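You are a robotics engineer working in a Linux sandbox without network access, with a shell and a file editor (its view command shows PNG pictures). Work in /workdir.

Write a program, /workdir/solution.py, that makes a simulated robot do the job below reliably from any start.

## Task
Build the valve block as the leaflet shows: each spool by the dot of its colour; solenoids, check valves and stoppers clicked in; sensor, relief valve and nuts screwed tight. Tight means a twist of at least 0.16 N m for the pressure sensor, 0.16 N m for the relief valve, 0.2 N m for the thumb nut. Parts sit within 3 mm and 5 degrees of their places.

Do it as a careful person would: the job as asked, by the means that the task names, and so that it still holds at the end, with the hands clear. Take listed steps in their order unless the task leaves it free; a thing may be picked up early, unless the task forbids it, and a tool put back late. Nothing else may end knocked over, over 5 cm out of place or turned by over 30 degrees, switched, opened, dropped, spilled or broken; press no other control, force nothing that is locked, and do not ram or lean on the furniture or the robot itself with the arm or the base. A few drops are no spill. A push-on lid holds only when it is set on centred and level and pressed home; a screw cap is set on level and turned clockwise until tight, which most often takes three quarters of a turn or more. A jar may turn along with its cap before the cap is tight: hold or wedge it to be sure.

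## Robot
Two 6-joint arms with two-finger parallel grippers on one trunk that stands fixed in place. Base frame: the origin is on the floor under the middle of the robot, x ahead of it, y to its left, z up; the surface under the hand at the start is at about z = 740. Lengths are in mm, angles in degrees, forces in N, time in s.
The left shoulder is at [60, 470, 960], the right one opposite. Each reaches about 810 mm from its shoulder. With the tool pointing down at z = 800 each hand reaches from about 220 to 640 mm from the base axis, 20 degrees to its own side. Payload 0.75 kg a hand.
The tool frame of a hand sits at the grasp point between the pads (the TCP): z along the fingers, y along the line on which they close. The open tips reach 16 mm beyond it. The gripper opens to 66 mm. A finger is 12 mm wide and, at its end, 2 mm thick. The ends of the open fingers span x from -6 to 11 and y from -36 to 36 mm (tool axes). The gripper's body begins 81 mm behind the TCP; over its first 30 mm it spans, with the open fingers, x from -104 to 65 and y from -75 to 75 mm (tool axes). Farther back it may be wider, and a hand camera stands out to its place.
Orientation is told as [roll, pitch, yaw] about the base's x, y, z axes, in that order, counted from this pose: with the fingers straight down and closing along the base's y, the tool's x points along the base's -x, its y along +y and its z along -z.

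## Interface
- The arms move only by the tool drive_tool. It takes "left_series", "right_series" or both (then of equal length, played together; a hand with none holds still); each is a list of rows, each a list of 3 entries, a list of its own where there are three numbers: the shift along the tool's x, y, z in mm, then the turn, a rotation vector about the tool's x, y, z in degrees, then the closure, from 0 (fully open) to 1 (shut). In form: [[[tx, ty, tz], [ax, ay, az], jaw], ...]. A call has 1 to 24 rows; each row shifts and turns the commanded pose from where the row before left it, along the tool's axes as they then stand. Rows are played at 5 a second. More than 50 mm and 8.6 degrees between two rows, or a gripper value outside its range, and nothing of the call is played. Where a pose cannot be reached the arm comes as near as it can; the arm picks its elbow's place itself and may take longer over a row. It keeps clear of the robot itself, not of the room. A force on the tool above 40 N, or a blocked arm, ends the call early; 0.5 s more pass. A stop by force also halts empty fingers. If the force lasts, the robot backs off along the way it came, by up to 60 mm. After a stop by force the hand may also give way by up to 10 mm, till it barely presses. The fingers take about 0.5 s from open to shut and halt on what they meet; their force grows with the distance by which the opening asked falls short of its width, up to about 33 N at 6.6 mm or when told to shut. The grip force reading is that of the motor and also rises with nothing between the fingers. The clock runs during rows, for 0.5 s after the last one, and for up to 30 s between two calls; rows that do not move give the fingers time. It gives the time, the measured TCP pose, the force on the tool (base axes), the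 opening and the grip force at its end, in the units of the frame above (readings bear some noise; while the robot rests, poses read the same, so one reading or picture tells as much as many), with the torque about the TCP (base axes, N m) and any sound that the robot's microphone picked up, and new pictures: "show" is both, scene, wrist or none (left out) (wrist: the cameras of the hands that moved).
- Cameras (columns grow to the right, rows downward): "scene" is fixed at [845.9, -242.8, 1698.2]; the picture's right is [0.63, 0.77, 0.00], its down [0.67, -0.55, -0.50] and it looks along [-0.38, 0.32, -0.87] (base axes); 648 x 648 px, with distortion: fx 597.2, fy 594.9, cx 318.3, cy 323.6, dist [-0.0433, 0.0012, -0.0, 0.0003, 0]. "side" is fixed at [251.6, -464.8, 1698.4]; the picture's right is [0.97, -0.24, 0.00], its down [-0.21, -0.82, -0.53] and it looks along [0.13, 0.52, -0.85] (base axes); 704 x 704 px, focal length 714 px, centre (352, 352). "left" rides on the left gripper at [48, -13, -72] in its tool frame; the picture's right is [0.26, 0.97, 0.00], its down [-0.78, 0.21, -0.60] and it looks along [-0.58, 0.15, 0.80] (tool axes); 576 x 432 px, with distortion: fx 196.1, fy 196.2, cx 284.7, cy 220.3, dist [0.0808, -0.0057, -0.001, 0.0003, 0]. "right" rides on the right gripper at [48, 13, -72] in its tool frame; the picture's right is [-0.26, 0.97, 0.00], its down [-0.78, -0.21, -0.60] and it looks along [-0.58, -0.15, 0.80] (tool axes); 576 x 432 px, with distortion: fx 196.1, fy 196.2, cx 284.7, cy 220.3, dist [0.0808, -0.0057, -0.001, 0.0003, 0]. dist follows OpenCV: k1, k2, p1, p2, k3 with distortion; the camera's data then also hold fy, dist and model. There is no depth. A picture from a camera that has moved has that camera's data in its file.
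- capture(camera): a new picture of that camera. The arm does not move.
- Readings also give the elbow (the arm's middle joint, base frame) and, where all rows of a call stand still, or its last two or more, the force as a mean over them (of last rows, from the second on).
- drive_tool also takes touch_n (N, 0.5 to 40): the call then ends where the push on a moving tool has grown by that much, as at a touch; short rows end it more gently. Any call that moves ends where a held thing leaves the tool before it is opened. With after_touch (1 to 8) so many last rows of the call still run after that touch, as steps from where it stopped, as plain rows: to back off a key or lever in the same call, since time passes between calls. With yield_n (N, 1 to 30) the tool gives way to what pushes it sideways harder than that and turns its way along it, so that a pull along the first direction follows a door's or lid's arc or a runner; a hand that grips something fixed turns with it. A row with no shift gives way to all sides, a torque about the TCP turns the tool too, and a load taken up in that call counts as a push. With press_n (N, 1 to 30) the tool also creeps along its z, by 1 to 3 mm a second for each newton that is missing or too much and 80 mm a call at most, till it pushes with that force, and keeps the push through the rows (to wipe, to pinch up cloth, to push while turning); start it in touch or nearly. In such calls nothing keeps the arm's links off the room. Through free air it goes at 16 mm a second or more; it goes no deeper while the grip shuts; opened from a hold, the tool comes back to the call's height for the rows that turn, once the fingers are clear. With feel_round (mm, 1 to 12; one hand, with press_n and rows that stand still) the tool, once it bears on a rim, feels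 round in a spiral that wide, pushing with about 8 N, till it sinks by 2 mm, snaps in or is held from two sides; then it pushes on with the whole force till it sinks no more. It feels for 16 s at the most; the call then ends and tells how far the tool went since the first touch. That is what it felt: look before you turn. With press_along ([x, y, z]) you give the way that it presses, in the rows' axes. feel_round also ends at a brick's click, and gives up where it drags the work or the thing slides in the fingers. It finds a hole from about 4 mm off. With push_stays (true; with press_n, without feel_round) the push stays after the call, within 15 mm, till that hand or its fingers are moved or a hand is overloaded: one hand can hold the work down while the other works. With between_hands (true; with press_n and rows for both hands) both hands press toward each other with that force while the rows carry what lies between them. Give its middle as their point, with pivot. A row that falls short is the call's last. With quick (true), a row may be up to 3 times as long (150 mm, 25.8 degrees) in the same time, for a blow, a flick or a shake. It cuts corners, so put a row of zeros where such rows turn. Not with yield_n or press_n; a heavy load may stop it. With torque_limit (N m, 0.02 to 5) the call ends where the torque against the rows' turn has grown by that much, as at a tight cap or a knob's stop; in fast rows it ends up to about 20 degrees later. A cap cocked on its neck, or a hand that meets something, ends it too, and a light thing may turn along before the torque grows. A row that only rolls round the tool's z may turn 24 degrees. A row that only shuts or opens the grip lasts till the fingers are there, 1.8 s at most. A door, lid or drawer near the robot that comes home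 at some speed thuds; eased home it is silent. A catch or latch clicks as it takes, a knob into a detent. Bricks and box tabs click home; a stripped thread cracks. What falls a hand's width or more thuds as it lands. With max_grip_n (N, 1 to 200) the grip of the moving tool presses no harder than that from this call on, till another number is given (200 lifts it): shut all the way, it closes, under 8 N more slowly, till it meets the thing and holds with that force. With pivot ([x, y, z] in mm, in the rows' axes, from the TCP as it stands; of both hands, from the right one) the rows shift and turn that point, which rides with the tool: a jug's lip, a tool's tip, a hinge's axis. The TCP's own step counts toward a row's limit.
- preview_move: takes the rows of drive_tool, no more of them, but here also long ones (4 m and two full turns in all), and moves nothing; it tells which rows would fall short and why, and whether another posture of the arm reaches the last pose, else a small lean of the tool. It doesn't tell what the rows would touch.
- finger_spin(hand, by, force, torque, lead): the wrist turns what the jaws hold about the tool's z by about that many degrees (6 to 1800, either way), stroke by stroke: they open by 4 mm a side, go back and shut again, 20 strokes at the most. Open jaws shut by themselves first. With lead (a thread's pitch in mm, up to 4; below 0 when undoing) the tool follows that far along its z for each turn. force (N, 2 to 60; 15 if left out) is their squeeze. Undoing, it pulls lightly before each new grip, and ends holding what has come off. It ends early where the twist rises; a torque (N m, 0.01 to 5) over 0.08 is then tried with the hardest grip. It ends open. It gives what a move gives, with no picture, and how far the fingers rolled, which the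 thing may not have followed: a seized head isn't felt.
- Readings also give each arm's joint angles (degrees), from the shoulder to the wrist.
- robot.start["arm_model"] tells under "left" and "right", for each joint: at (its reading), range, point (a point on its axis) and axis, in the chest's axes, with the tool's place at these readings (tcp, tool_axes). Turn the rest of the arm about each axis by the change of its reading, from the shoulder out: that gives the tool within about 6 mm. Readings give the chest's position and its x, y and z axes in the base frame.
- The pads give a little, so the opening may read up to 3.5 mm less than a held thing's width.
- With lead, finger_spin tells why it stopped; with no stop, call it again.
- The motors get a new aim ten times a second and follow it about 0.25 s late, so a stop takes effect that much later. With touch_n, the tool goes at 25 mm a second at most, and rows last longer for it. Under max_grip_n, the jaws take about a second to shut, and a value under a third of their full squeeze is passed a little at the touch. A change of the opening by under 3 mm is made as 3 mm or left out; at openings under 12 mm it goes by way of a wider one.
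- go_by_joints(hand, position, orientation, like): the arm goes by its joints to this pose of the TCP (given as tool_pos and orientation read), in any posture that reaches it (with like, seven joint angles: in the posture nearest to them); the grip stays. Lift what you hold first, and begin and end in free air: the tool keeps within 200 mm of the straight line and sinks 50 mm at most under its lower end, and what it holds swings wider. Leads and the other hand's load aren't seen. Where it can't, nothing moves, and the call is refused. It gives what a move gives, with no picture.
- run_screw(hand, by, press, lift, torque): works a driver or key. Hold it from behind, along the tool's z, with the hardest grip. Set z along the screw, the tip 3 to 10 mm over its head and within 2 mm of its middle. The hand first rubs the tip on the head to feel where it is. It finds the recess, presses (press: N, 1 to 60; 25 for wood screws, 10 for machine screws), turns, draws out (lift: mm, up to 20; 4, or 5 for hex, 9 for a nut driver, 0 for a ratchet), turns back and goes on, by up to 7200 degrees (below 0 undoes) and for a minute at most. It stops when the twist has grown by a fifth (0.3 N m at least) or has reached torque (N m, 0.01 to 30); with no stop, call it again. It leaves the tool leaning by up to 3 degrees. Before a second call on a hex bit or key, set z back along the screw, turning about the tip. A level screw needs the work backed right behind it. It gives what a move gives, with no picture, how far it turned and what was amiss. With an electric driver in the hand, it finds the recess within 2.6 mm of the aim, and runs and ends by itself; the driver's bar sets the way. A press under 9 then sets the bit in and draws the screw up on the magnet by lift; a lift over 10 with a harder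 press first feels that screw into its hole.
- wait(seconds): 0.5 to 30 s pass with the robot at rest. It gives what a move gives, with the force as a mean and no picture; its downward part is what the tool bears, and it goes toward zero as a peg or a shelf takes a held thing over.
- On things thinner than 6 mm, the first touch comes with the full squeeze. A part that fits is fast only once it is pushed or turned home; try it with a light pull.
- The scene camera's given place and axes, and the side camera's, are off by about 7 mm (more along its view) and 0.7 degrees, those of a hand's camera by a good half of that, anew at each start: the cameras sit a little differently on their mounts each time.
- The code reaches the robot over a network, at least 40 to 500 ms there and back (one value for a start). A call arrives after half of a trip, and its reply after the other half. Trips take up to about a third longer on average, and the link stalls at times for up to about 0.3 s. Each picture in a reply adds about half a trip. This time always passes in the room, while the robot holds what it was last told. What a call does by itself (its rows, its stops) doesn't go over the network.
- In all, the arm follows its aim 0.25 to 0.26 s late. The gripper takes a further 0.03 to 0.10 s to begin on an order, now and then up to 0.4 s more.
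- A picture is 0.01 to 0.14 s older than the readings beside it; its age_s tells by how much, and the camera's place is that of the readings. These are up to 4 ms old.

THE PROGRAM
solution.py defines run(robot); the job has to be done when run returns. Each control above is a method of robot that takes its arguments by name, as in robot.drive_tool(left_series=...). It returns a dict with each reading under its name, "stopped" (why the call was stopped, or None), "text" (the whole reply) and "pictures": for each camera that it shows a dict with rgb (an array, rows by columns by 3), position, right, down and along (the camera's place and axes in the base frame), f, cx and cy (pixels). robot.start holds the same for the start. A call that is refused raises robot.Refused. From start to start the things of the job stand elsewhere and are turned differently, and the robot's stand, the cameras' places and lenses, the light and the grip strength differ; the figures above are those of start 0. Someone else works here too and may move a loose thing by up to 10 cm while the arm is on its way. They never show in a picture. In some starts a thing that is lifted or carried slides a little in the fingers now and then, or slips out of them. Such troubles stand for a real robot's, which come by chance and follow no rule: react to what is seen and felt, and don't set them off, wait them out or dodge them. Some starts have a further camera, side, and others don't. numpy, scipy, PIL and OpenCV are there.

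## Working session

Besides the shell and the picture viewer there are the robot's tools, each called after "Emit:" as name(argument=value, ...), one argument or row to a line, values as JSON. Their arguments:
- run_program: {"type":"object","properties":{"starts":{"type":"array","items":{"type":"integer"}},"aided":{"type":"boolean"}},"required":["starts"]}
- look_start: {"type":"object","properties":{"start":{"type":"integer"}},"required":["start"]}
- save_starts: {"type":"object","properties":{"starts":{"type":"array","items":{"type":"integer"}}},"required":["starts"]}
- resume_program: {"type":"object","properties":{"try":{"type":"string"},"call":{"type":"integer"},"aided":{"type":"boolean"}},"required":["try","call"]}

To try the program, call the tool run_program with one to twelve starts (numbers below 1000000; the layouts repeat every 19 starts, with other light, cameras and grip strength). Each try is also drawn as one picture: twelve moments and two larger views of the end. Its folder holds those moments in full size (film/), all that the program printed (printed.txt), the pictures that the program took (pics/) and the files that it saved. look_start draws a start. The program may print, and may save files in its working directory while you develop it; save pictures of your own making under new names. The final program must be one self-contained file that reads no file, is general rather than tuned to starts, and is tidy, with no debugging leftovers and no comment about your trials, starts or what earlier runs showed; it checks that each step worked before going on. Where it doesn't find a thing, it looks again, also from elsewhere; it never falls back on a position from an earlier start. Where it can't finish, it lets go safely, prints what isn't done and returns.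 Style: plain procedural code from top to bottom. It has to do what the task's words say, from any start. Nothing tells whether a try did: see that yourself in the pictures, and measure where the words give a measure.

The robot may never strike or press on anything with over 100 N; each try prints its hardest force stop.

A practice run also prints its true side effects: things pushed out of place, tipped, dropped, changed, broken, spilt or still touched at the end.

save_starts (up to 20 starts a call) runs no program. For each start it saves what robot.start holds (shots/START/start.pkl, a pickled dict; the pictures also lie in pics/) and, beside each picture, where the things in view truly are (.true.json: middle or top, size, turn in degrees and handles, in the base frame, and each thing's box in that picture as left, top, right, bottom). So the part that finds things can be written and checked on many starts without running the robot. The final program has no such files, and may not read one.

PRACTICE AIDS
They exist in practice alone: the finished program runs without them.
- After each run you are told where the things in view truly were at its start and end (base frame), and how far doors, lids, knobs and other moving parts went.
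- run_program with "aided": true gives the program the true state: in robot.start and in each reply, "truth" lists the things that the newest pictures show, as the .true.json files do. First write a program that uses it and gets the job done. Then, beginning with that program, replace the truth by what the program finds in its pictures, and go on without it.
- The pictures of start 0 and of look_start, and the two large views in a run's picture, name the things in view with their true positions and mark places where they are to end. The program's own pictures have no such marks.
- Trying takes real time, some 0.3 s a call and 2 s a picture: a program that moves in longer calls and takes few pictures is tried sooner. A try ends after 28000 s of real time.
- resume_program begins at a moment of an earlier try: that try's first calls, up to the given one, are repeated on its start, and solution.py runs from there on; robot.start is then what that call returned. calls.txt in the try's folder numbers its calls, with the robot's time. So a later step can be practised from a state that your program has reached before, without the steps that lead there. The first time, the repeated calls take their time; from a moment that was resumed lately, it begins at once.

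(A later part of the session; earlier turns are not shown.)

View /workdir/v/a.png

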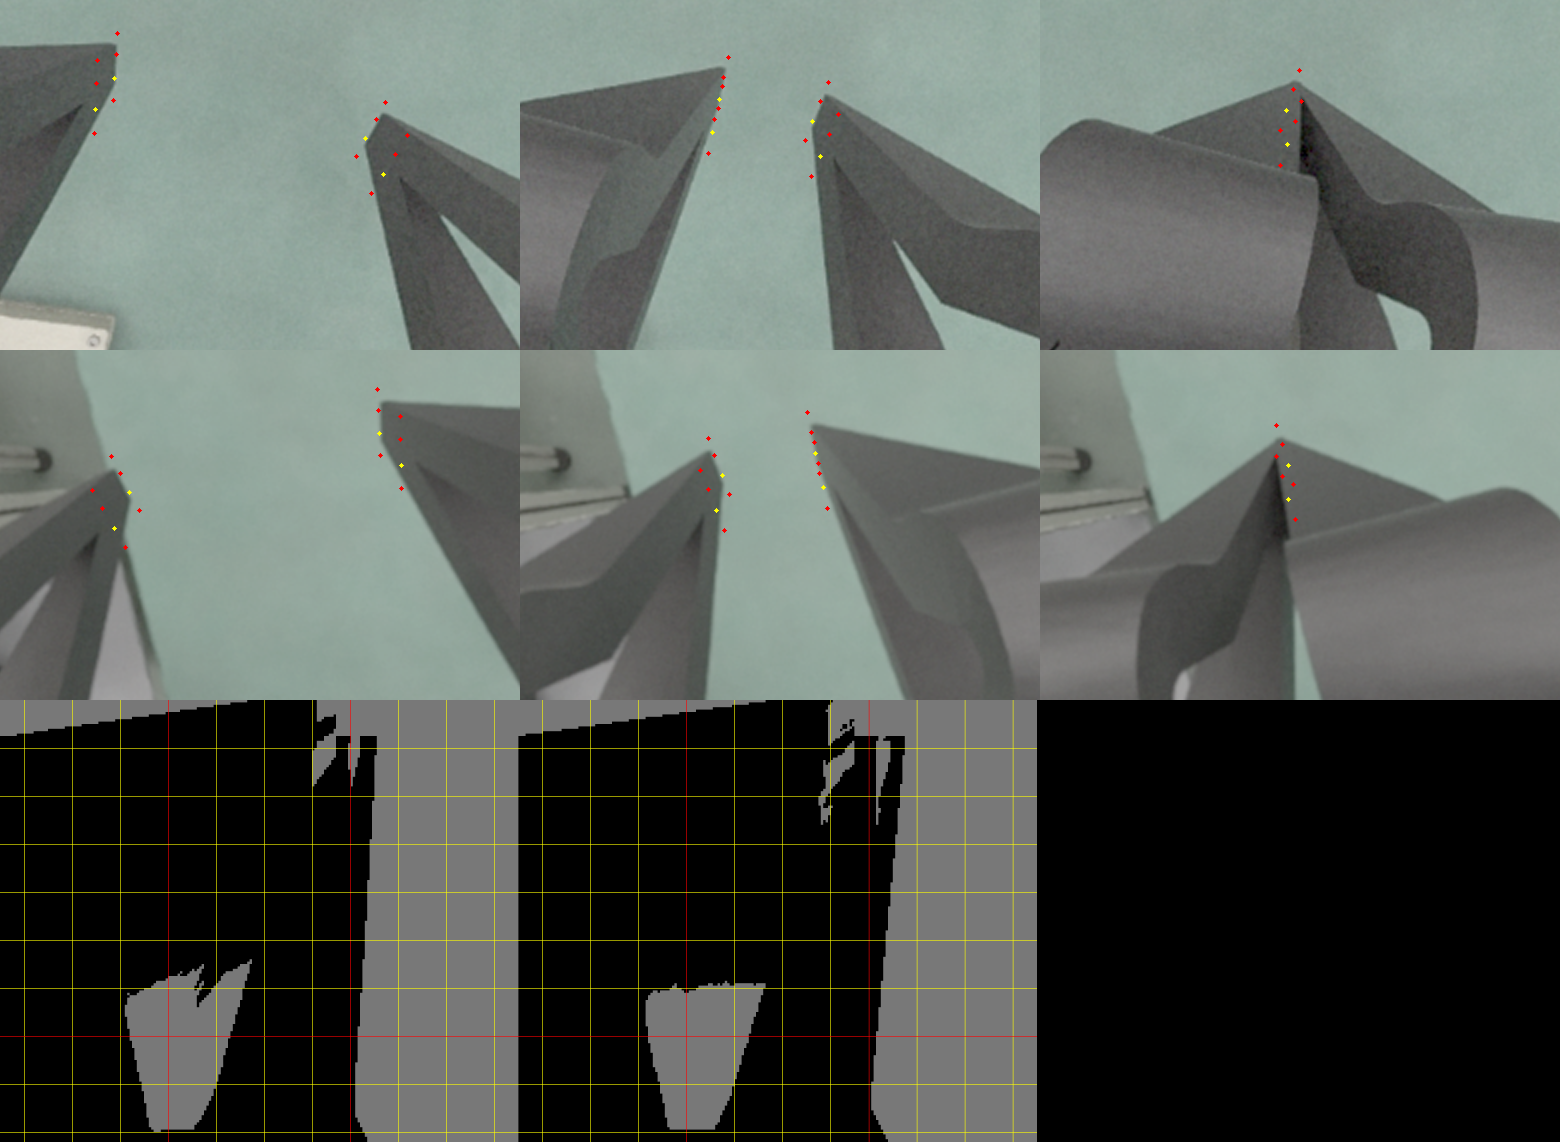

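```bash
cd /workdir && ls && wc -l src/* dev/* && cat src/00_head.py src/10_geometry.py src/20_motion.py
```

```text
V.pkl
V2.pkl
build.py
dev
ls_truth.py
mont.py
pics
runs
shots
solution.py
src
start0
t1.py
t10.py
t2.py
t3.py
t4.py
t5.py
t6.py
t7.py
t8.py
t9.py
v
     45 src/00_head.py
    152 src/10_geometry.py
     69 src/20_motion.py
    239 src/30_fixtures.py
      0 dev/__pycache__
     22 dev/cam.py
     43 dev/devbase.py
    105 dev/e2.py
     42 dev/kin.py
     20 dev/off.py
     27 dev/rec.py
    503 dev/sol.py
   1267 totalwc: dev/__pycache__: Is a directory
```

```bash
cd /workdir && cat src/30_fixtures.py && cat dev/devbase.py dev/rec.py dev/off.py build.py t8.py mont.py
```

```text
# ---------------------------------------------------------------- pictures

def make_view(picture, camera):
    """A picture with its camera's data, placed by the present calibration."""
    u, _, v = np.linalg.svd(np.array([picture["right"], picture["down"], picture["along"]], float).T)
    view = {"camera": camera, "rgb": np.ascontiguousarray(picture["rgb"]),
            "f": np.array([picture["f"], picture.get("fy", picture["f"])], float),
            "centre": np.array([picture["cx"], picture["cy"]], float),
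            "dist": np.array(picture.get("dist", np.zeros(5)), float),
            "told": (np.array(picture["position"], float), u @ v)}
    if camera in SIDE:
        view["read"], view["width"] = ARM[camera]["read"].copy(), ARM[camera]["width"]
    place_view(view)
    view["hidden"] = hidden_pixels(view)
    return view


def place_view(view):
    camera = view["camera"]
    if camera in SIDE:
        view["p"], view["axes"] = camera_pose(camera, view["read"], ARM[camera]["error"])
    else:
        error = STATE["camera error"][camera]
        view["p"], view["axes"] = view["told"][0] + error[:3], turn(error[3:]) @ view["told"][1]


def hidden_pixels(view):
    hidden = np.zeros(view["rgb"].shape[:2], np.uint8)
    if view["camera"] in SIDE:
        dark = cv2.GaussianBlur(view["rgb"].max(2), (0, 0), 1.5) < 42
        labels, _ = ndimage.label(dark)
        low = np.unique(labels[-40:])
        hidden = cv2.dilate(np.isin(labels, low[low > 0]).astype(np.uint8), np.ones((7, 7), np.uint8))
    return hidden


def unseen(view, uv):
    return sample(view["hidden"], uv, 1) > 0


# ---------------------------------------------------------------- fixtures and calibration

def on_fixture(name, points):
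    """Base-frame places of points given from the middle of a fixture's top face."""
    pose = STATE["fixture"][name]
    return pose[:3] + np.asarray(points, float) @ about(2, pose[3]).T


def ring(count):
    a = np.arange(count) * 2 * np.pi / count
    return np.stack([np.cos(a), np.sin(a), 0 * a], 1)


def mark_points(name, count, scale=1.0, extra=0.0):
    marks = FIXTURES[name]["marks"]
    return (marks * [1, 1, 0])[:, None] + ring(count)[None] * (marks[:, 2] * scale + extra)[:, None, None]


def log_green(view):
    if "log green" not in view:
        view["log green"] = np.log(cv2.GaussianBlur(view["rgb"][..., 1].astype(np.float32), (0, 0), 0.7) + 10)
    return view["log green"]


def find_fixture(view, name):
    """Looks over the whole bench for a fixture's pattern of marks. Gives the match and its pose."""
    step, z = 2.0, TABLE_Z + FIXTURES[name]["top"]
    xs, ys = np.arange(150, 900, step), np.arange(-800, 800, step)
    grid = np.stack(np.meshgrid(xs, ys, [z], indexing="ij"), -1)[:, :, 0]
    uv = project(view, grid)
    flat = sample(log_green(view), uv)
    pale = sample(cv2.GaussianBlur(view["rgb"].min(2), (0, 0), 0.7), uv).astype(np.float32)
    pale = np.clip(pale / np.percentile(pale[pale > 0], 97), 0, 0.8)
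    contrast = {}
    for radius in np.unique(FIXTURES[name]["marks"][:, 2].round()):
        around = np.zeros((21, 21), np.uint8)
        around[tuple((10 + ring(12)[:, :2].T * (radius + 4) / step).round().astype(int))] = 1
        inside = cv2.GaussianBlur(flat, (0, 0), radius / step / 3)
        level = np.clip(cv2.erode(flat, around) - inside, 0, 0.35) * cv2.erode(pale, around) ** 2
        contrast[radius] = cv2.dilate(level, np.ones((3, 3))) / (0.35 * 0.64)
    best = (0.0, None)
    for yaw in np.arange(-30, 31, 2.0):
        total = 0
        for mark in FIXTURES[name]["marks"]:
            shift = np.round(about(2, yaw) @ (mark * [1, 1, 0]) / step).astype(int)
            total = total + np.roll(contrast[mark[2].round()], -shift[:2], (0, 1))
        total = cv2.GaussianBlur(total, (0, 0), 0.8) / len(FIXTURES[name]["marks"])
        at = np.unravel_index(total.argmax(), total.shape)
        if total[at] > best[0]:
            best = (float(total[at]), np.append(grid[at], yaw))
    return best


def catch_fixture(view, name, degrees):
    """Turns and shifts a view's camera until the fixture's marks fall on dark spots of the picture."""
    image, marks = log_green(view), len(FIXTURES[name]["marks"])
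    points = np.concatenate([mark_points(name, 4, 0.5), mark_points(name, 8, 1.0, 3.0)], 1)
    c = (on_fixture(name, points).reshape(-1, 3) - view["p"]) @ view["axes"]

    def score(x):
        uv = pixels(view, (c - x[:, None, 3:]) @ turn(x[:, :3])).reshape(len(x), marks, 12, 2)
        value, out = sample(image, uv), unseen(view, uv).any(2)
        step = np.sort(value[..., 4:], 2)[..., :4].mean(2) - value[..., :4].mean(2)
        return (np.clip(step, -0.1, 0.4) * ~out).sum(1)

    pans, rolls = np.arange(-degrees, degrees + 0.1, 1.0), np.arange(-2, 3) * degrees / 3.5
    x = np.stack(np.meshgrid(pans, pans, rolls, [0], [0], [0]), -1).reshape(-1, 6)
    x = x[np.argsort(-score(x))[:12]]
    random = np.random.default_rng(0)
    distance = np.linalg.norm(c, axis=1).mean()
    for size in (1.0, 1.0, 0.7, 0.7, 0.5, 0.5, 0.3, 0.2):
        jump = random.normal(size=(len(x), 30, 6)) * [0.6, 0.6, 1.2, 5, 5, 5] * size
        jump[..., :2] += np.degrees(jump[..., [4, 3]] * [1, -1] / distance)
        jump[:, 0] = 0
        tried = x[:, None] + jump
        scores = score(tried.reshape(-1, 6)).reshape(len(x), -1)
        x = tried[np.arange(len(x)), scores.argmax(1)]
    x = x[scores.max(1).argmax()]
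    return view["p"] + view["axes"] @ x[3:], view["axes"] @ turn(x[:3])


def mark_edges(view, name, reach):
    """Points on the rims of a fixture's marks, each with the edge found near it and the rim's normal there."""
    points = on_fixture(name, mark_points(name, 24))
    uv = project(view, points)
    along = np.roll(uv, -1, 1) - np.roll(uv, 1, 1)
    normal = unit(along[..., ::-1] * [1, -1])
    normal *= np.sign(((uv - uv.mean(1, keepdims=True)) * normal).sum(-1, keepdims=True))
    offsets = np.arange(-reach - 1, reach + 1.01, 0.25)
    line = uv[:, :, None] + normal[:, :, None] * offsets[:, None]
    green = sample(view["rgb"][..., 1].astype(np.float32), line)
    slope = ndimage.gaussian_filter1d(green, 2.5, axis=2, order=1)[..., 4:-4]
    k = slope.argmax(2)
    inner = np.clip(k, 1, slope.shape[2] - 2)
    a, b, c = (np.take_along_axis(slope, (inner + d)[..., None], 2)[..., 0] for d in (-1, 0, 1))
    offset = offsets[inner + 4] + 0.125 * (a - c) / np.minimum(a - 2 * b + c, -1e-6)
    outer = green[..., -3:].mean(2)
    good = ((k == inner) & (b > 0.012 * outer) & ~unseen(view, line).any(2)
            & (np.linalg.norm(along, axis=2).min(1, keepdims=True) > 0.7))
    if good.any():
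        good &= outer > 0.55 * np.percentile(outer[good], 75)
    return points[good], (uv + normal * offset[..., None])[good], normal[good], np.nonzero(good)[0]


def fit_fixture(view, name, start, spread, reaches):
    """The camera pose that puts a fixture's marks on their edges in the picture, with its certainty."""
    trial = dict(view)
    trial["p"], trial["axes"] = start
    prior, x = np.diag(1 / np.repeat(spread, 3) ** 2), np.zeros(6)
    for reach in reaches:
        points, found, normal, mark = mark_edges(trial, name, reach)
        if len(points) < 30:
            return None
        for _ in range(3):
            tried = x + np.vstack([np.zeros(6), np.eye(6) * 0.01])
            c = (points - start[0] - tried[:, None, :3]) @ (turn(tried[:, 3:]) @ start[1])
            miss = ((pixels(view, c) - found) * normal).sum(2)
            slope = (miss[1:] - miss[0]).T / 0.01
            weight = 1 / (1 + (miss[0] / (0.25 * reach)) ** 2)
            information = slope.T @ (slope * weight[:, None])
            x = x - np.linalg.solve(information + prior, slope.T @ (weight * miss[0]) + prior @ x)
        trial["p"], trial["axes"] = start[0] + x[:3], turn(x[3:]) @ start[1]
    hits = np.bincount(mark[np.abs(miss[0]) < 0.6], minlength=len(FIXTURES[name]["marks"]))
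    return {"p": trial["p"], "axes": trial["axes"], "information": information, "marks": int((hits >= 13).sum()),
            "points": int(hits.sum())}


def sight(view, name, degrees):
    """Measures a view against a fixture and keeps that for the calibration. Tells whether it worked."""
    if degrees > 2:
        fit = fit_fixture(view, name, catch_fixture(view, name, degrees), (30.0, 8.0), (4, 3, 2, 2))
    else:
        fit = fit_fixture(view, name, (view["p"], view["axes"]), (4.0, 1.5), (4, 3, 2, 2))
    if fit is None or fit["marks"] < (7 if name == "block" else 4):
        return False
    pose, frame = STATE["fixture"][name], about(2, STATE["fixture"][name][3])
    scatter = np.linalg.inv(fit["information"] + np.eye(6) * 1e-4) * 1.5 + np.diag(np.repeat([0.25, 0.06], 3) ** 2)
    STATE["sightings"].append({"camera": view["camera"], "read": view.get("read"), "told": view["told"], "fixture": name,
                               "p": frame.T @ (fit["p"] - pose[:3]), "axes": frame.T @ fit["axes"],
                               "weight": np.linalg.cholesky(np.linalg.inv(scatter)).T})
    return True


def calibrate():
    """Fits the arms' joint and camera errors and the fixtures' places to all sightings."""
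    cameras, names = list(STATE["camera error"]), list(STATE["fixture"])
    x = np.concatenate([ARM[hand]["error"] for hand in SIDE] + [STATE["camera error"][c] for c in cameras]
                       + [STATE["fixture"][n] for n in names])
    first = 24 + 6 * len(cameras)
    spread = np.concatenate([[1.5, 1.0, 1.0, 4, 3, 4, 5, 5, 5, 0.4, 0.4, 0.4]] * 2
                            + [[8, 8, 10, 0.7, 0.7, 0.7]] * len(cameras) + [[200, 200, 1.0, 20]] * len(names))
    expected = np.append(np.zeros(first), x[first:])
    expected[first + 2::4] = [TABLE_Z + FIXTURES[n]["top"] for n in names]

    def misses(x):
        out = []
        for seen in STATE["sightings"]:
            if seen["camera"] in SIDE:
                at = 12 * list(SIDE).index(seen["camera"])
                p, axes = camera_pose(seen["camera"], seen["read"], x[:, at:at + 12])
            else:
                at = 24 + 6 * cameras.index(seen["camera"])
                p, axes = seen["told"][0] + x[:, at:at + 3], turn(x[:, at + 3:at + 6]) @ seen["told"][1]
            pose = x[:, first + 4 * names.index(seen["fixture"]):][:, :4]
            frame = about(2, pose[:, 3])
            miss = np.hstack([p - pose[:, :3] - apply(frame, seen["p"]), turn_vector(axes @ back(frame @ seen["axes"]))])
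            out.append(miss @ seen["weight"].T)
        return np.stack(out, 1)

    for scale in (1e3, 30, 10, 5, 4, 4):
        miss = misses(x + np.vstack([np.zeros(len(x)), np.eye(len(x)) * 0.01]))
        slope = (miss[1:] - miss[0]).reshape(len(x), -1).T / 0.01
        weight = np.repeat(1 / (1 + (miss[0] ** 2).sum(1) / scale ** 2), 6)
        information = slope.T @ (slope * weight[:, None]) + np.diag(spread ** -2.0)
        x = x - np.linalg.solve(information, slope.T @ (weight * miss[0].ravel()) + (x - expected) / spread ** 2)
    for k, hand in enumerate(SIDE):
        ARM[hand]["error"] = x[12 * k:12 * k + 12].copy()
    for k, camera in enumerate(cameras):
        STATE["camera error"][camera] = x[24 + 6 * k:30 + 6 * k].copy()
    for k, name in enumerate(names):
        STATE["fixture"][name] = x[first + 4 * k:first + 4 * k + 4].copy()
    STATE["scatter"] = np.linalg.inv(information)
    return np.linalg.norm(miss[0], axis=1)


def begin(robot):
    start = robot.start
    STATE.clear()
    STATE.update({"robot": robot, "fixture": {}, "sightings": [],
                  "camera error": {camera: np.zeros(6) for camera in start["pictures"] if camera not in SIDE},
                  "shoulder": {hand: np.array([0.0, 0.0, start["chest position"][2]]) + start["arm_model"][hand]["point"][1]
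                               for hand in SIDE}})
    for hand in SIDE:
        ARM[hand] = {"error": np.zeros(12), "jaw": 0.0, "held": None}
    take_readings(start)
    for arm in ARM.values():
        arm["order"] = arm["read"].copy()


import sys, time, pickle, traceback
sys.path.insert(0, '/workdir/dev')
from rec import Rec
np.set_printoptions(precision=2, suppress=True, linewidth=170)
LOG = open('log.txt', 'w', buffering=1)
def log(*a): print('[%d|%.0f]' % (STATE['robot'].n, STATE.get('time', 0)), *a, file=LOG)
def swing0(hand, q, rest=2, show='none', **kw):
    return play(hand, [q - ARM[hand]['error'][:6]], rest, show, **kw)
def look_q(hand, target, dist, yaw, pitch, row=110):
    axes = tool_axes(yaw, pitch); d = unit([0, (row - 220) / 200, 1]) @ MOUNT_AXES[hand].T
    p = target - apply(axes, d * dist + MOUNT_PLACE[hand] + ARM[hand]['error'][6:9])
    return posture(hand, p, axes), p
def snap(hand, q):
    r = swing0(hand, q, 2, 'wrist'); return make_view(r['pictures'][hand], hand)
def park0(hand): swing0(hand, posture(hand, np.array([300., SIDE[hand] * 560, 1020]), tool_axes(0)), 0)
def dev_cal(hands=SIDE, count=7):
    for h in SIDE: park0(h)
    vs = [make_view(call('capture', camera=c)['pictures'][c], c) for c in STATE['camera error']]
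    for n in FIXTURES: STATE['fixture'][n] = max((find_fixture(v, n) for v in vs), key=lambda a: a[0])[1]
    for v in vs:
        for n in FIXTURES: log(v['camera'], n, sight(v, n, 3))
    log(calibrate(), STATE['fixture'])
    for h in hands:
        yaw, pitch, di = [a.ravel() for a in np.meshgrid(np.arange(-180, 180, 15.), np.arange(-40, 41, 10.), [200, 260])]
        Q = []
        for n in ('block', 'short tray' if h == 'left' else 'long tray'):
            q, p = look_q(h, STATE['fixture'][n][:3], di[:, None], yaw, pitch)
            ok = (slack(h, q) > 6) & (p[:, 2] > 895) & (p[:, 0] < STATE['fixture']['block'][0] + 90) & (np.abs(q[:, 5]) < 130); q = q[ok]
            w = np.array([1, 2, 1, 1, 1, .5]); ch = [q[np.abs(q[:, 3:] - [0, 80, 0]).sum(1).argmin()]]
            for k in range(count - 3 if n == 'block' else 1):
                ch.append(q[np.min([np.linalg.norm((q - c) * w, axis=1) for c in ch], 0).argmax()])
            Q += ch
        first = Q.pop(0); Q = [first] + sorted(Q, key=lambda q: q[5])
        for k, q in enumerate(Q):
            v = snap(h, q); t = time.time()
            ok = [sight(v, n, 10 if k < 1 else 5 if k < 4 else 3) for n in FIXTURES if in_picture(v, project(v, STATE['fixture'][n][:3]), 20)]
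            m = calibrate(); log(h, q.round(), ok, m[-2:], ARM[h]['error'], time.time() - t)
        park0(h)
    log(STATE['fixture'], m)
def run(robot):
    begin(Rec(robot))
    try: experiment()
    except Exception: traceback.print_exc(); traceback.print_exc(file=LOG)
"""Development recorder: keeps each call and reply (pictures as png) in the try's folder."""
import pickle, os, time, cv2, numpy as np
class Rec:
    def __init__(s,robot):
        s.r=robot; s.Refused=robot.Refused; s.start=robot.start; s.n=0; s.note={}
        os.makedirs('my',exist_ok=True); s.f=open('log.pkl','wb'); s.put('start',{},robot.start,0)
    def put(s,name,kw,rep,dt):
        d=dict(rep); pics={}
        for c,p in (rep.get('pictures') or {}).items():
            fn=f'my/{s.n:04d}_{c}.png'; cv2.imwrite(fn,np.ascontiguousarray(p['rgb'][:,:,::-1]),[cv2.IMWRITE_PNG_COMPRESSION,1])
            pics[c]={k:v for k,v in p.items() if k!='rgb'}; pics[c]['file']=fn
        d['pictures']=pics
        pickle.dump(dict(n=s.n,name=name,kw=kw,rep=d,dt=dt,note=s.note),s.f); s.f.flush(); s.note={}
    def __getattr__(s,name):
        def call(**kw):
            t=time.time(); rep=getattr(s.r,name)(**kw); s.n+=1; s.put(name,kw,rep,time.time()-t); return rep
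        return call
def load(d):
    out=[]
    with open(d+'/log.pkl','rb') as f:
        while True:
            try: out.append(pickle.load(f))
            except EOFError: break
    for e in out:
        for p in e['rep']['pictures'].values(): p['file']=d+'/'+p['file']
    return out
def rgb(p): return cv2.imread(p['file'])[:,:,::-1].copy()
import os; os.environ['OPENBLAS_NUM_THREADS']='1'
import sys,pickle,time,json,glob; sys.path.insert(0,'/workdir/dev')
from sol import *; import sol
from rec import load, rgb
np.set_printoptions(precision=2,suppress=True,linewidth=170)
class Fake:
    def __init__(s,st): s.start=st
def shot(s):
    d=pickle.load(open(f'/workdir/shots/{s}/start.pkl','rb')); begin(Fake(d)); return d
def truth(s):
    seen={}
    for f in glob.glob(f'/workdir/shots/{s}/pics/*.true.json'):
        for t in json.load(open(f))['things']: seen[(t['name'],tuple(t['centre']))]=t
    return list(seen.values())
def pic(p): return dict(p,rgb=rgb(p))
def save(a,n='a'): cv2.imwrite(f'/workdir/v/{n}.png',np.ascontiguousarray(a[:,:,::-1]))
def tile(ims,cols):
    h=max(i.shape[0] for i in ims); w=max(i.shape[1] for i in ims); W=np.zeros((h*((len(ims)+cols-1)//cols),w*cols,3),np.uint8)
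    for k,i in enumerate(ims): W[k//cols*h:k//cols*h+i.shape[0],k%cols*w:k%cols*w+i.shape[1]]=i
    return W
import glob,sys
body=''.join(open(f).read() for f in sorted(glob.glob('/workdir/src/*.py'))).rstrip()+'\n'
open('/workdir/dev/sol.py','w').write(body)
if len(sys.argv)>1:
    extra='' if sys.argv[1]=='final' else '\n\n'+open(sys.argv[1]).read()
    open('/workdir/solution.py','w').write(body+extra)
from dev.off import *
L=load('runs/005_start0'); A,S=pickle.load(open('runs/005_start0/cal.pkl','rb')); ARM.update(A); STATE.update(S)
def views(L):
    out=[]
    for e in L:
        take_readings(e['rep'])
        for c,p in e['rep']['pictures'].items():
            v=make_view(pic(p),c); v['n']=e['n']; v['note']=e['note']; out.append(v)
    return out
V=views(L)
def side_view(v,tg,axis=None,k=5,half=38):
    # virtual pinhole looking at tg, with axis upward
    d=unit(tg-v['p']); up=UP if axis is None else axis; r=unit(np.cross(d,up)); u=np.cross(r,d)
    g=np.arange(-half,half,1/k); X=tg+g[None,:,None]*r-g[:,None,None]*u
    return cv2.remap(v['rgb'],project(v,X).astype(np.float32),None,cv2.INTER_CUBIC)
if __name__=='__main__':
    ims=[];cnt={}
    for v in V:
        if 'tg' in v['note']:
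            tg=v['note']['tg']; im=side_view(v,tg,k=3.2); cv2.putText(im,str(v['n']),(2,12),0,.45,(255,255,0)); ims.append(im)
    save(tile(ims,8))
    print([(v['n'],v['camera']) for v in V if 'tg' not in v['note']][-18:])
import sys
from PIL import Image, ImageDraw
# mont.py out cols scale files... (file may have @x0,y0,x1,y1)
out,cols,sc=sys.argv[1],int(sys.argv[2]),float(sys.argv[3])
ims=[]
for f in sys.argv[4:]:
    box=None
    if '@' in f: f,b=f.split('@'); box=tuple(map(int,b.split(',')))
    a=Image.open(f).convert('RGB')
    if box: a=a.crop(box)
    a=a.resize((int(a.width*sc),int(a.height*sc)),Image.BICUBIC)
    ImageDraw.Draw(a).text((2,2),f.split('/')[-1],fill=(255,255,0))
    ims.append(a)
w=max(a.width for a in ims);h=max(a.height for a in ims)
W=Image.new('RGB',(w*min(cols,len(ims)),h*((len(ims)+cols-1)//cols)))
for i,a in enumerate(ims): W.paste(a,(i%cols*w,i//cols*h))
W.save(out)
```

```bash
cd /workdir && cat src/00_head.py src/10_geometry.py src/20_motion.py
```

```text
"""Builds the valve block."""
import cv2
import numpy as np
from scipy import ndimage
from scipy.spatial.transform import Rotation

cv2.setNumThreads(1)

# ---------------------------------------------------------------- the robot

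UP = np.array([0.0, 0.0, 1.0])
SIDE = {"left": 1, "right": -1}
UPPER_ARM = np.array([59.55, 0.0, 300.0])
FOREARM = 300.0
HAND_LENGTH = 200.0
FLANGE = np.array([[0.0, 0, 1], [0, 1, 0], [-1, 0, 0]])
TOOL_DOWN = np.diag([-1.0, 1, -1])
JOINT_LOW = np.array([-100.0, -70, 17, -125, 16, -168])
JOINT_HIGH = np.array([100.0, 67, 165, 125, 122, 168])
FULL_OPENING = 66.0
MOUNT_PLACE = {"left": np.array([48.4, -12.9, -71.8]), "right": np.array([48.4, 12.9, -72.2])}
MOUNT_AXES = {hand: np.array([[0.2562 * s, -0.7759, -0.5766], [0.9666, 0.2053 * s, 0.1532 * s], [0.0, -0.5965, 0.8026]])
              for hand, s in SIDE.items()}

# ---------------------------------------------------------------- the fixtures

TABLE_Z = 740.0
BORE_X, DOT_X, PORT_X = 22.0, 2.0, -28.0
BORE_Y = (66.0, 22.0, -22.0, -66.0)
STUD_Y = (96.0, -96.0)
# Round marks on the top face of each fixture: x, y and radius, from the middle of that face.
FIXTURES = {
    "block": {"top": 57.0, "half": (48.0, 110.0), "marks": np.array(
        [(DOT_X, y, 4.9) for y in BORE_Y] + [(BORE_X, y, 11.95) for y in BORE_Y]
        + [(PORT_X, y, r) for y, r in ((90, 9.6), (54, 6.1), (18, 8.75), (-18, 8.75), (-54, 6.1), (-90, 7.45))])},
    "long tray": {"top": 17.0, "half": (58.0, 120.0), "marks": np.array(
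        [(-32, y, r) for y, r in ((100, 9.5), (50, 6.1), (0, 6.4), (-50, 8.4), (-100, 8.3))] + [(30, 90, 9.4)], float)},
    "short tray": {"top": 17.0, "half": (58.0, 110.0), "marks": np.array(
        [(-30, y, 8.35) for y in (87, 29, -29, -87)] + [(30, y, 11.6) for y in (87, 29, -29, -87)], float)},
}

ARM = {}
STATE = {}


# ---------------------------------------------------------------- geometry

def unit(v):
    v = np.asarray(v, float)
    return v / np.maximum(np.linalg.norm(v, axis=-1, keepdims=True), 1e-12)


def about(axis, degrees):
    """Rotation matrices about the coordinate axis 0, 1 or 2."""
    a = np.radians(np.asarray(degrees, float))
    i, j = (axis + 1) % 3, (axis + 2) % 3
    m = np.zeros(a.shape + (3, 3))
    m[..., axis, axis] = 1
    m[..., i, i] = m[..., j, j] = np.cos(a)
    m[..., j, i] = np.sin(a)
    m[..., i, j] = -np.sin(a)
    return m


def turn(vector):
    """Rotation matrices of rotation vectors in degrees."""
    return Rotation.from_rotvec(np.array(vector, float), degrees=True).as_matrix()


def turn_vector(matrix):
    return Rotation.from_matrix(matrix).as_rotvec(degrees=True)


def back(matrix):
    return np.swapaxes(matrix, -1, -2)


def apply(matrix, vector):
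    return (matrix @ np.asarray(vector, float)[..., None])[..., 0]


def cross(a, b):
    return a[..., [1, 2, 0]] * b[..., [2, 0, 1]] - a[..., [2, 0, 1]] * b[..., [1, 2, 0]]


def square_to(axis):
    """Two unit vectors square to an axis and to each other."""
    u = unit(cross(axis, UP if abs(axis[2]) < 0.9 else np.array([1.0, 0, 0])))
    return u, cross(axis, u)


def angle_between(a, b):
    return np.degrees(np.arccos(np.clip(np.sum(unit(a) * unit(b), -1), -1, 1)))


def tool_axes(yaw, pitch=0.0):
    return about(2, yaw) @ about(1, pitch) @ TOOL_DOWN


# ---------------------------------------------------------------- arm kinematics

def arm_points(hand, q):
    """Elbow, wrist, TCP and tool axes at the joint angles q (any number of postures)."""
    q = np.asarray(q, float)
    s = -SIDE[hand]
    m = about(2, s * q[..., 0]) @ about(1, q[..., 1])
    elbow = STATE["shoulder"][hand] + m @ UPPER_ARM
    m = m @ about(1, q[..., 2] - 90)
    wrist = elbow + m[..., 0] * FOREARM
    m = m @ about(0, s * q[..., 3]) @ about(1, q[..., 4]) @ about(0, s * q[..., 5])
    return elbow, wrist, wrist + m[..., 0] * HAND_LENGTH, m @ FLANGE


def tool_pose(hand, q):
    return arm_points(hand, q)[2:]


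def posture(hand, p, axes):
    """Joint angles that give a tool pose, NaN where it lies out of reach."""
    s = -SIDE[hand]
    w = p - HAND_LENGTH * axes[..., 2] - STATE["shoulder"][hand]
    swing = np.degrees(np.arctan2(w[..., 1], w[..., 0]))
    out, up = np.hypot(w[..., 0], w[..., 1]), w[..., 2]
    far, upper = np.hypot(out, up), np.linalg.norm(UPPER_ARM)
    cosine = (upper ** 2 + far ** 2 - FOREARM ** 2) / (2 * upper * far)
    lean = np.arctan2(out, up) - np.arccos(np.where(np.abs(cosine) <= 1, cosine, np.nan))
    droop = np.degrees(np.arctan2(upper * np.cos(lean) - up, out - upper * np.sin(lean)))
    shoulder = np.degrees(lean - np.arctan2(UPPER_ARM[0], UPPER_ARM[2]))
    m = back(about(2, swing) @ about(1, droop)) @ axes @ FLANGE.T
    return np.stack([s * swing, shoulder, droop - shoulder + 90,
                     s * np.degrees(np.arctan2(m[..., 1, 0], -m[..., 2, 0])),
                     np.degrees(np.arccos(np.clip(m[..., 0, 0], -1, 1))),
                     s * np.degrees(np.arctan2(m[..., 0, 1], m[..., 0, 2]))], -1)


def slack(hand, q):
    """Degrees left to the nearest limit of the usable joint range; negative outside of it."""
    read = q - ARM[hand]["error"][:6]
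    room = np.minimum(np.minimum(read, q) - JOINT_LOW, JOINT_HIGH - read).min(-1)
    return np.where(np.isnan(room), -999.0, room)


def camera_pose(hand, read, error):
    """Where a hand's camera truly is, given joint readings and the arm's error terms."""
    p, axes = tool_pose(hand, read + error[..., :6])
    return (p + apply(axes, MOUNT_PLACE[hand] + error[..., 6:9]),
            axes @ turn(error[..., 9:12]) @ MOUNT_AXES[hand])


# ---------------------------------------------------------------- cameras

def pixels(view, c):
    """Pixel of points given in the camera's own axes."""
    depth = np.maximum(c[..., 2], 1e-3)
    x, y = np.clip(c[..., 0] / depth, -3, 3), np.clip(c[..., 1] / depth, -3, 3)
    r = np.minimum(x * x + y * y, 6)
    k1, k2, p1, p2 = view["dist"][:4]
    gain = 1 + k1 * r + k2 * r * r
    return np.stack([x * gain + 2 * p1 * x * y + p2 * (r + 2 * x * x),
                     y * gain + p1 * (r + 2 * y * y) + 2 * p2 * x * y], -1) * view["f"] + view["centre"]


def project(view, points):
    return pixels(view, (points - view["p"]) @ view["axes"])


def rays(view, uv):
    """Unit directions in the base frame of the lines of sight through pixels."""
    wanted = (np.asarray(uv, float) - view["centre"]) / view["f"]
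    c = np.concatenate([wanted, np.ones(wanted.shape[:-1] + (1,))], -1)
    for _ in range(7):
        miss = (pixels(view, c) - view["centre"]) / view["f"] - wanted
        c[..., :2] -= miss / (1 + 2 * view["dist"][0] * (c[..., :2] ** 2).sum(-1, keepdims=True))
    return unit(c) @ view["axes"].T


def on_level(view, uv, z):
    """Where the lines of sight through pixels meet the height z."""
    d = rays(view, uv)
    return view["p"] + d * ((z - view["p"][2]) / np.minimum(d[..., 2], -1e-3))[..., None]


def sample(image, uv, border=0):
    """Interpolated values of an image at any array of pixels."""
    count = uv.size // 2
    grid = np.zeros((count // 1024 + 1, 1024, 2), np.float32)
    grid.reshape(-1, 2)[:count] = uv.reshape(-1, 2)
    values = cv2.remap(image, grid, None, cv2.INTER_LINEAR, borderValue=(border,) * 4)
    return values.reshape((-1,) + image.shape[2:])[:count].reshape(uv.shape[:-1] + image.shape[2:])


def in_picture(view, uv, margin=0):
    height, width = view["rgb"].shape[:2]
    return ((uv[..., 0] >= margin) & (uv[..., 0] <= width - 1 - margin)
            & (uv[..., 1] >= margin) & (uv[..., 1] <= height - 1 - margin))


# ---------------------------------------------------------------- moving

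def take_readings(reply):
    for hand, arm in ARM.items():
        if hand + "_joint angles" not in reply:
            continue
        read = np.delete(np.array(reply[hand + "_joint angles"], float), 2)
        roll, pitch, yaw = reply[hand + "_orientation"]
        axes = about(2, yaw) @ about(1, pitch) @ about(0, roll) @ TOOL_DOWN
        solved = posture(hand, np.array(reply[hand + "_tool_pos"], float), axes)
        arm["read"] = (read + solved) / 2 if np.abs(solved - read).max() < 0.4 else read
        arm["width"] = float(reply[hand + "_width"])
        arm["force"] = np.array(reply[hand + "_wrist_force"], float)
    STATE["time"] = reply.get("time", STATE.get("time", 0.0))
    return reply


def call(control, **arguments):
    return take_readings(getattr(STATE["robot"], control)(**arguments))


def joints_now(hand):
    return ARM[hand]["read"] + ARM[hand]["error"][:6]


def pose_now(hand):
    return tool_pose(hand, joints_now(hand))


def closure(opening):
    return float(np.clip(1 - opening / FULL_OPENING, 0, 1))


def still_rows(hand, count):
    return [[[0.0, 0.0, 0.0], [0.0, 0.0, 0.0], ARM[hand]["jaw"]]] * count


def rows_through(hand, orders):
    """Rows that lead the commanded pose through these joint orders."""
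    rows, last = [], ARM[hand]["order"]
    for order in orders:
        share = np.linspace(0, 1, 25)
        places, axes = tool_pose(hand, last + share[:, None] * (order - last))
        steps = np.maximum(np.linalg.norm(np.diff(places, axis=0), axis=1) / 46,
                           np.linalg.norm(turn_vector(back(axes[:-1]) @ axes[1:]), axis=1) / 7.9)
        gone = np.append(0, np.cumsum(steps + 1e-9))
        pieces = int(gone[-1]) + 1
        share = np.interp(np.linspace(0, gone[-1], pieces + 1), gone, share)
        places, axes = tool_pose(hand, last + share[:, None] * (order - last))
        for k in range(pieces):
            rows.append([(axes[k].T @ (places[k + 1] - places[k])).tolist(),
                         turn_vector(axes[k].T @ axes[k + 1]).tolist(), ARM[hand]["jaw"]])
        last = order
    return rows


def play(hand, orders, rest=0, show="none", **options):
    """Drives through joint orders, then rests for some rows. Ends at the first stop."""
    rows = rows_through(hand, orders) + still_rows(hand, rest)
    if len(orders):
        ARM[hand]["order"] = np.array(orders[-1], float)
    for first in range(0, len(rows), 24):
        last = first + 24 >= len(rows)
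        reply = call("drive_tool", **{hand + "_series": rows[first:first + 24]}, show=show if last else "none", **options)
        if reply["stopped"]:
            break
    return reply
```

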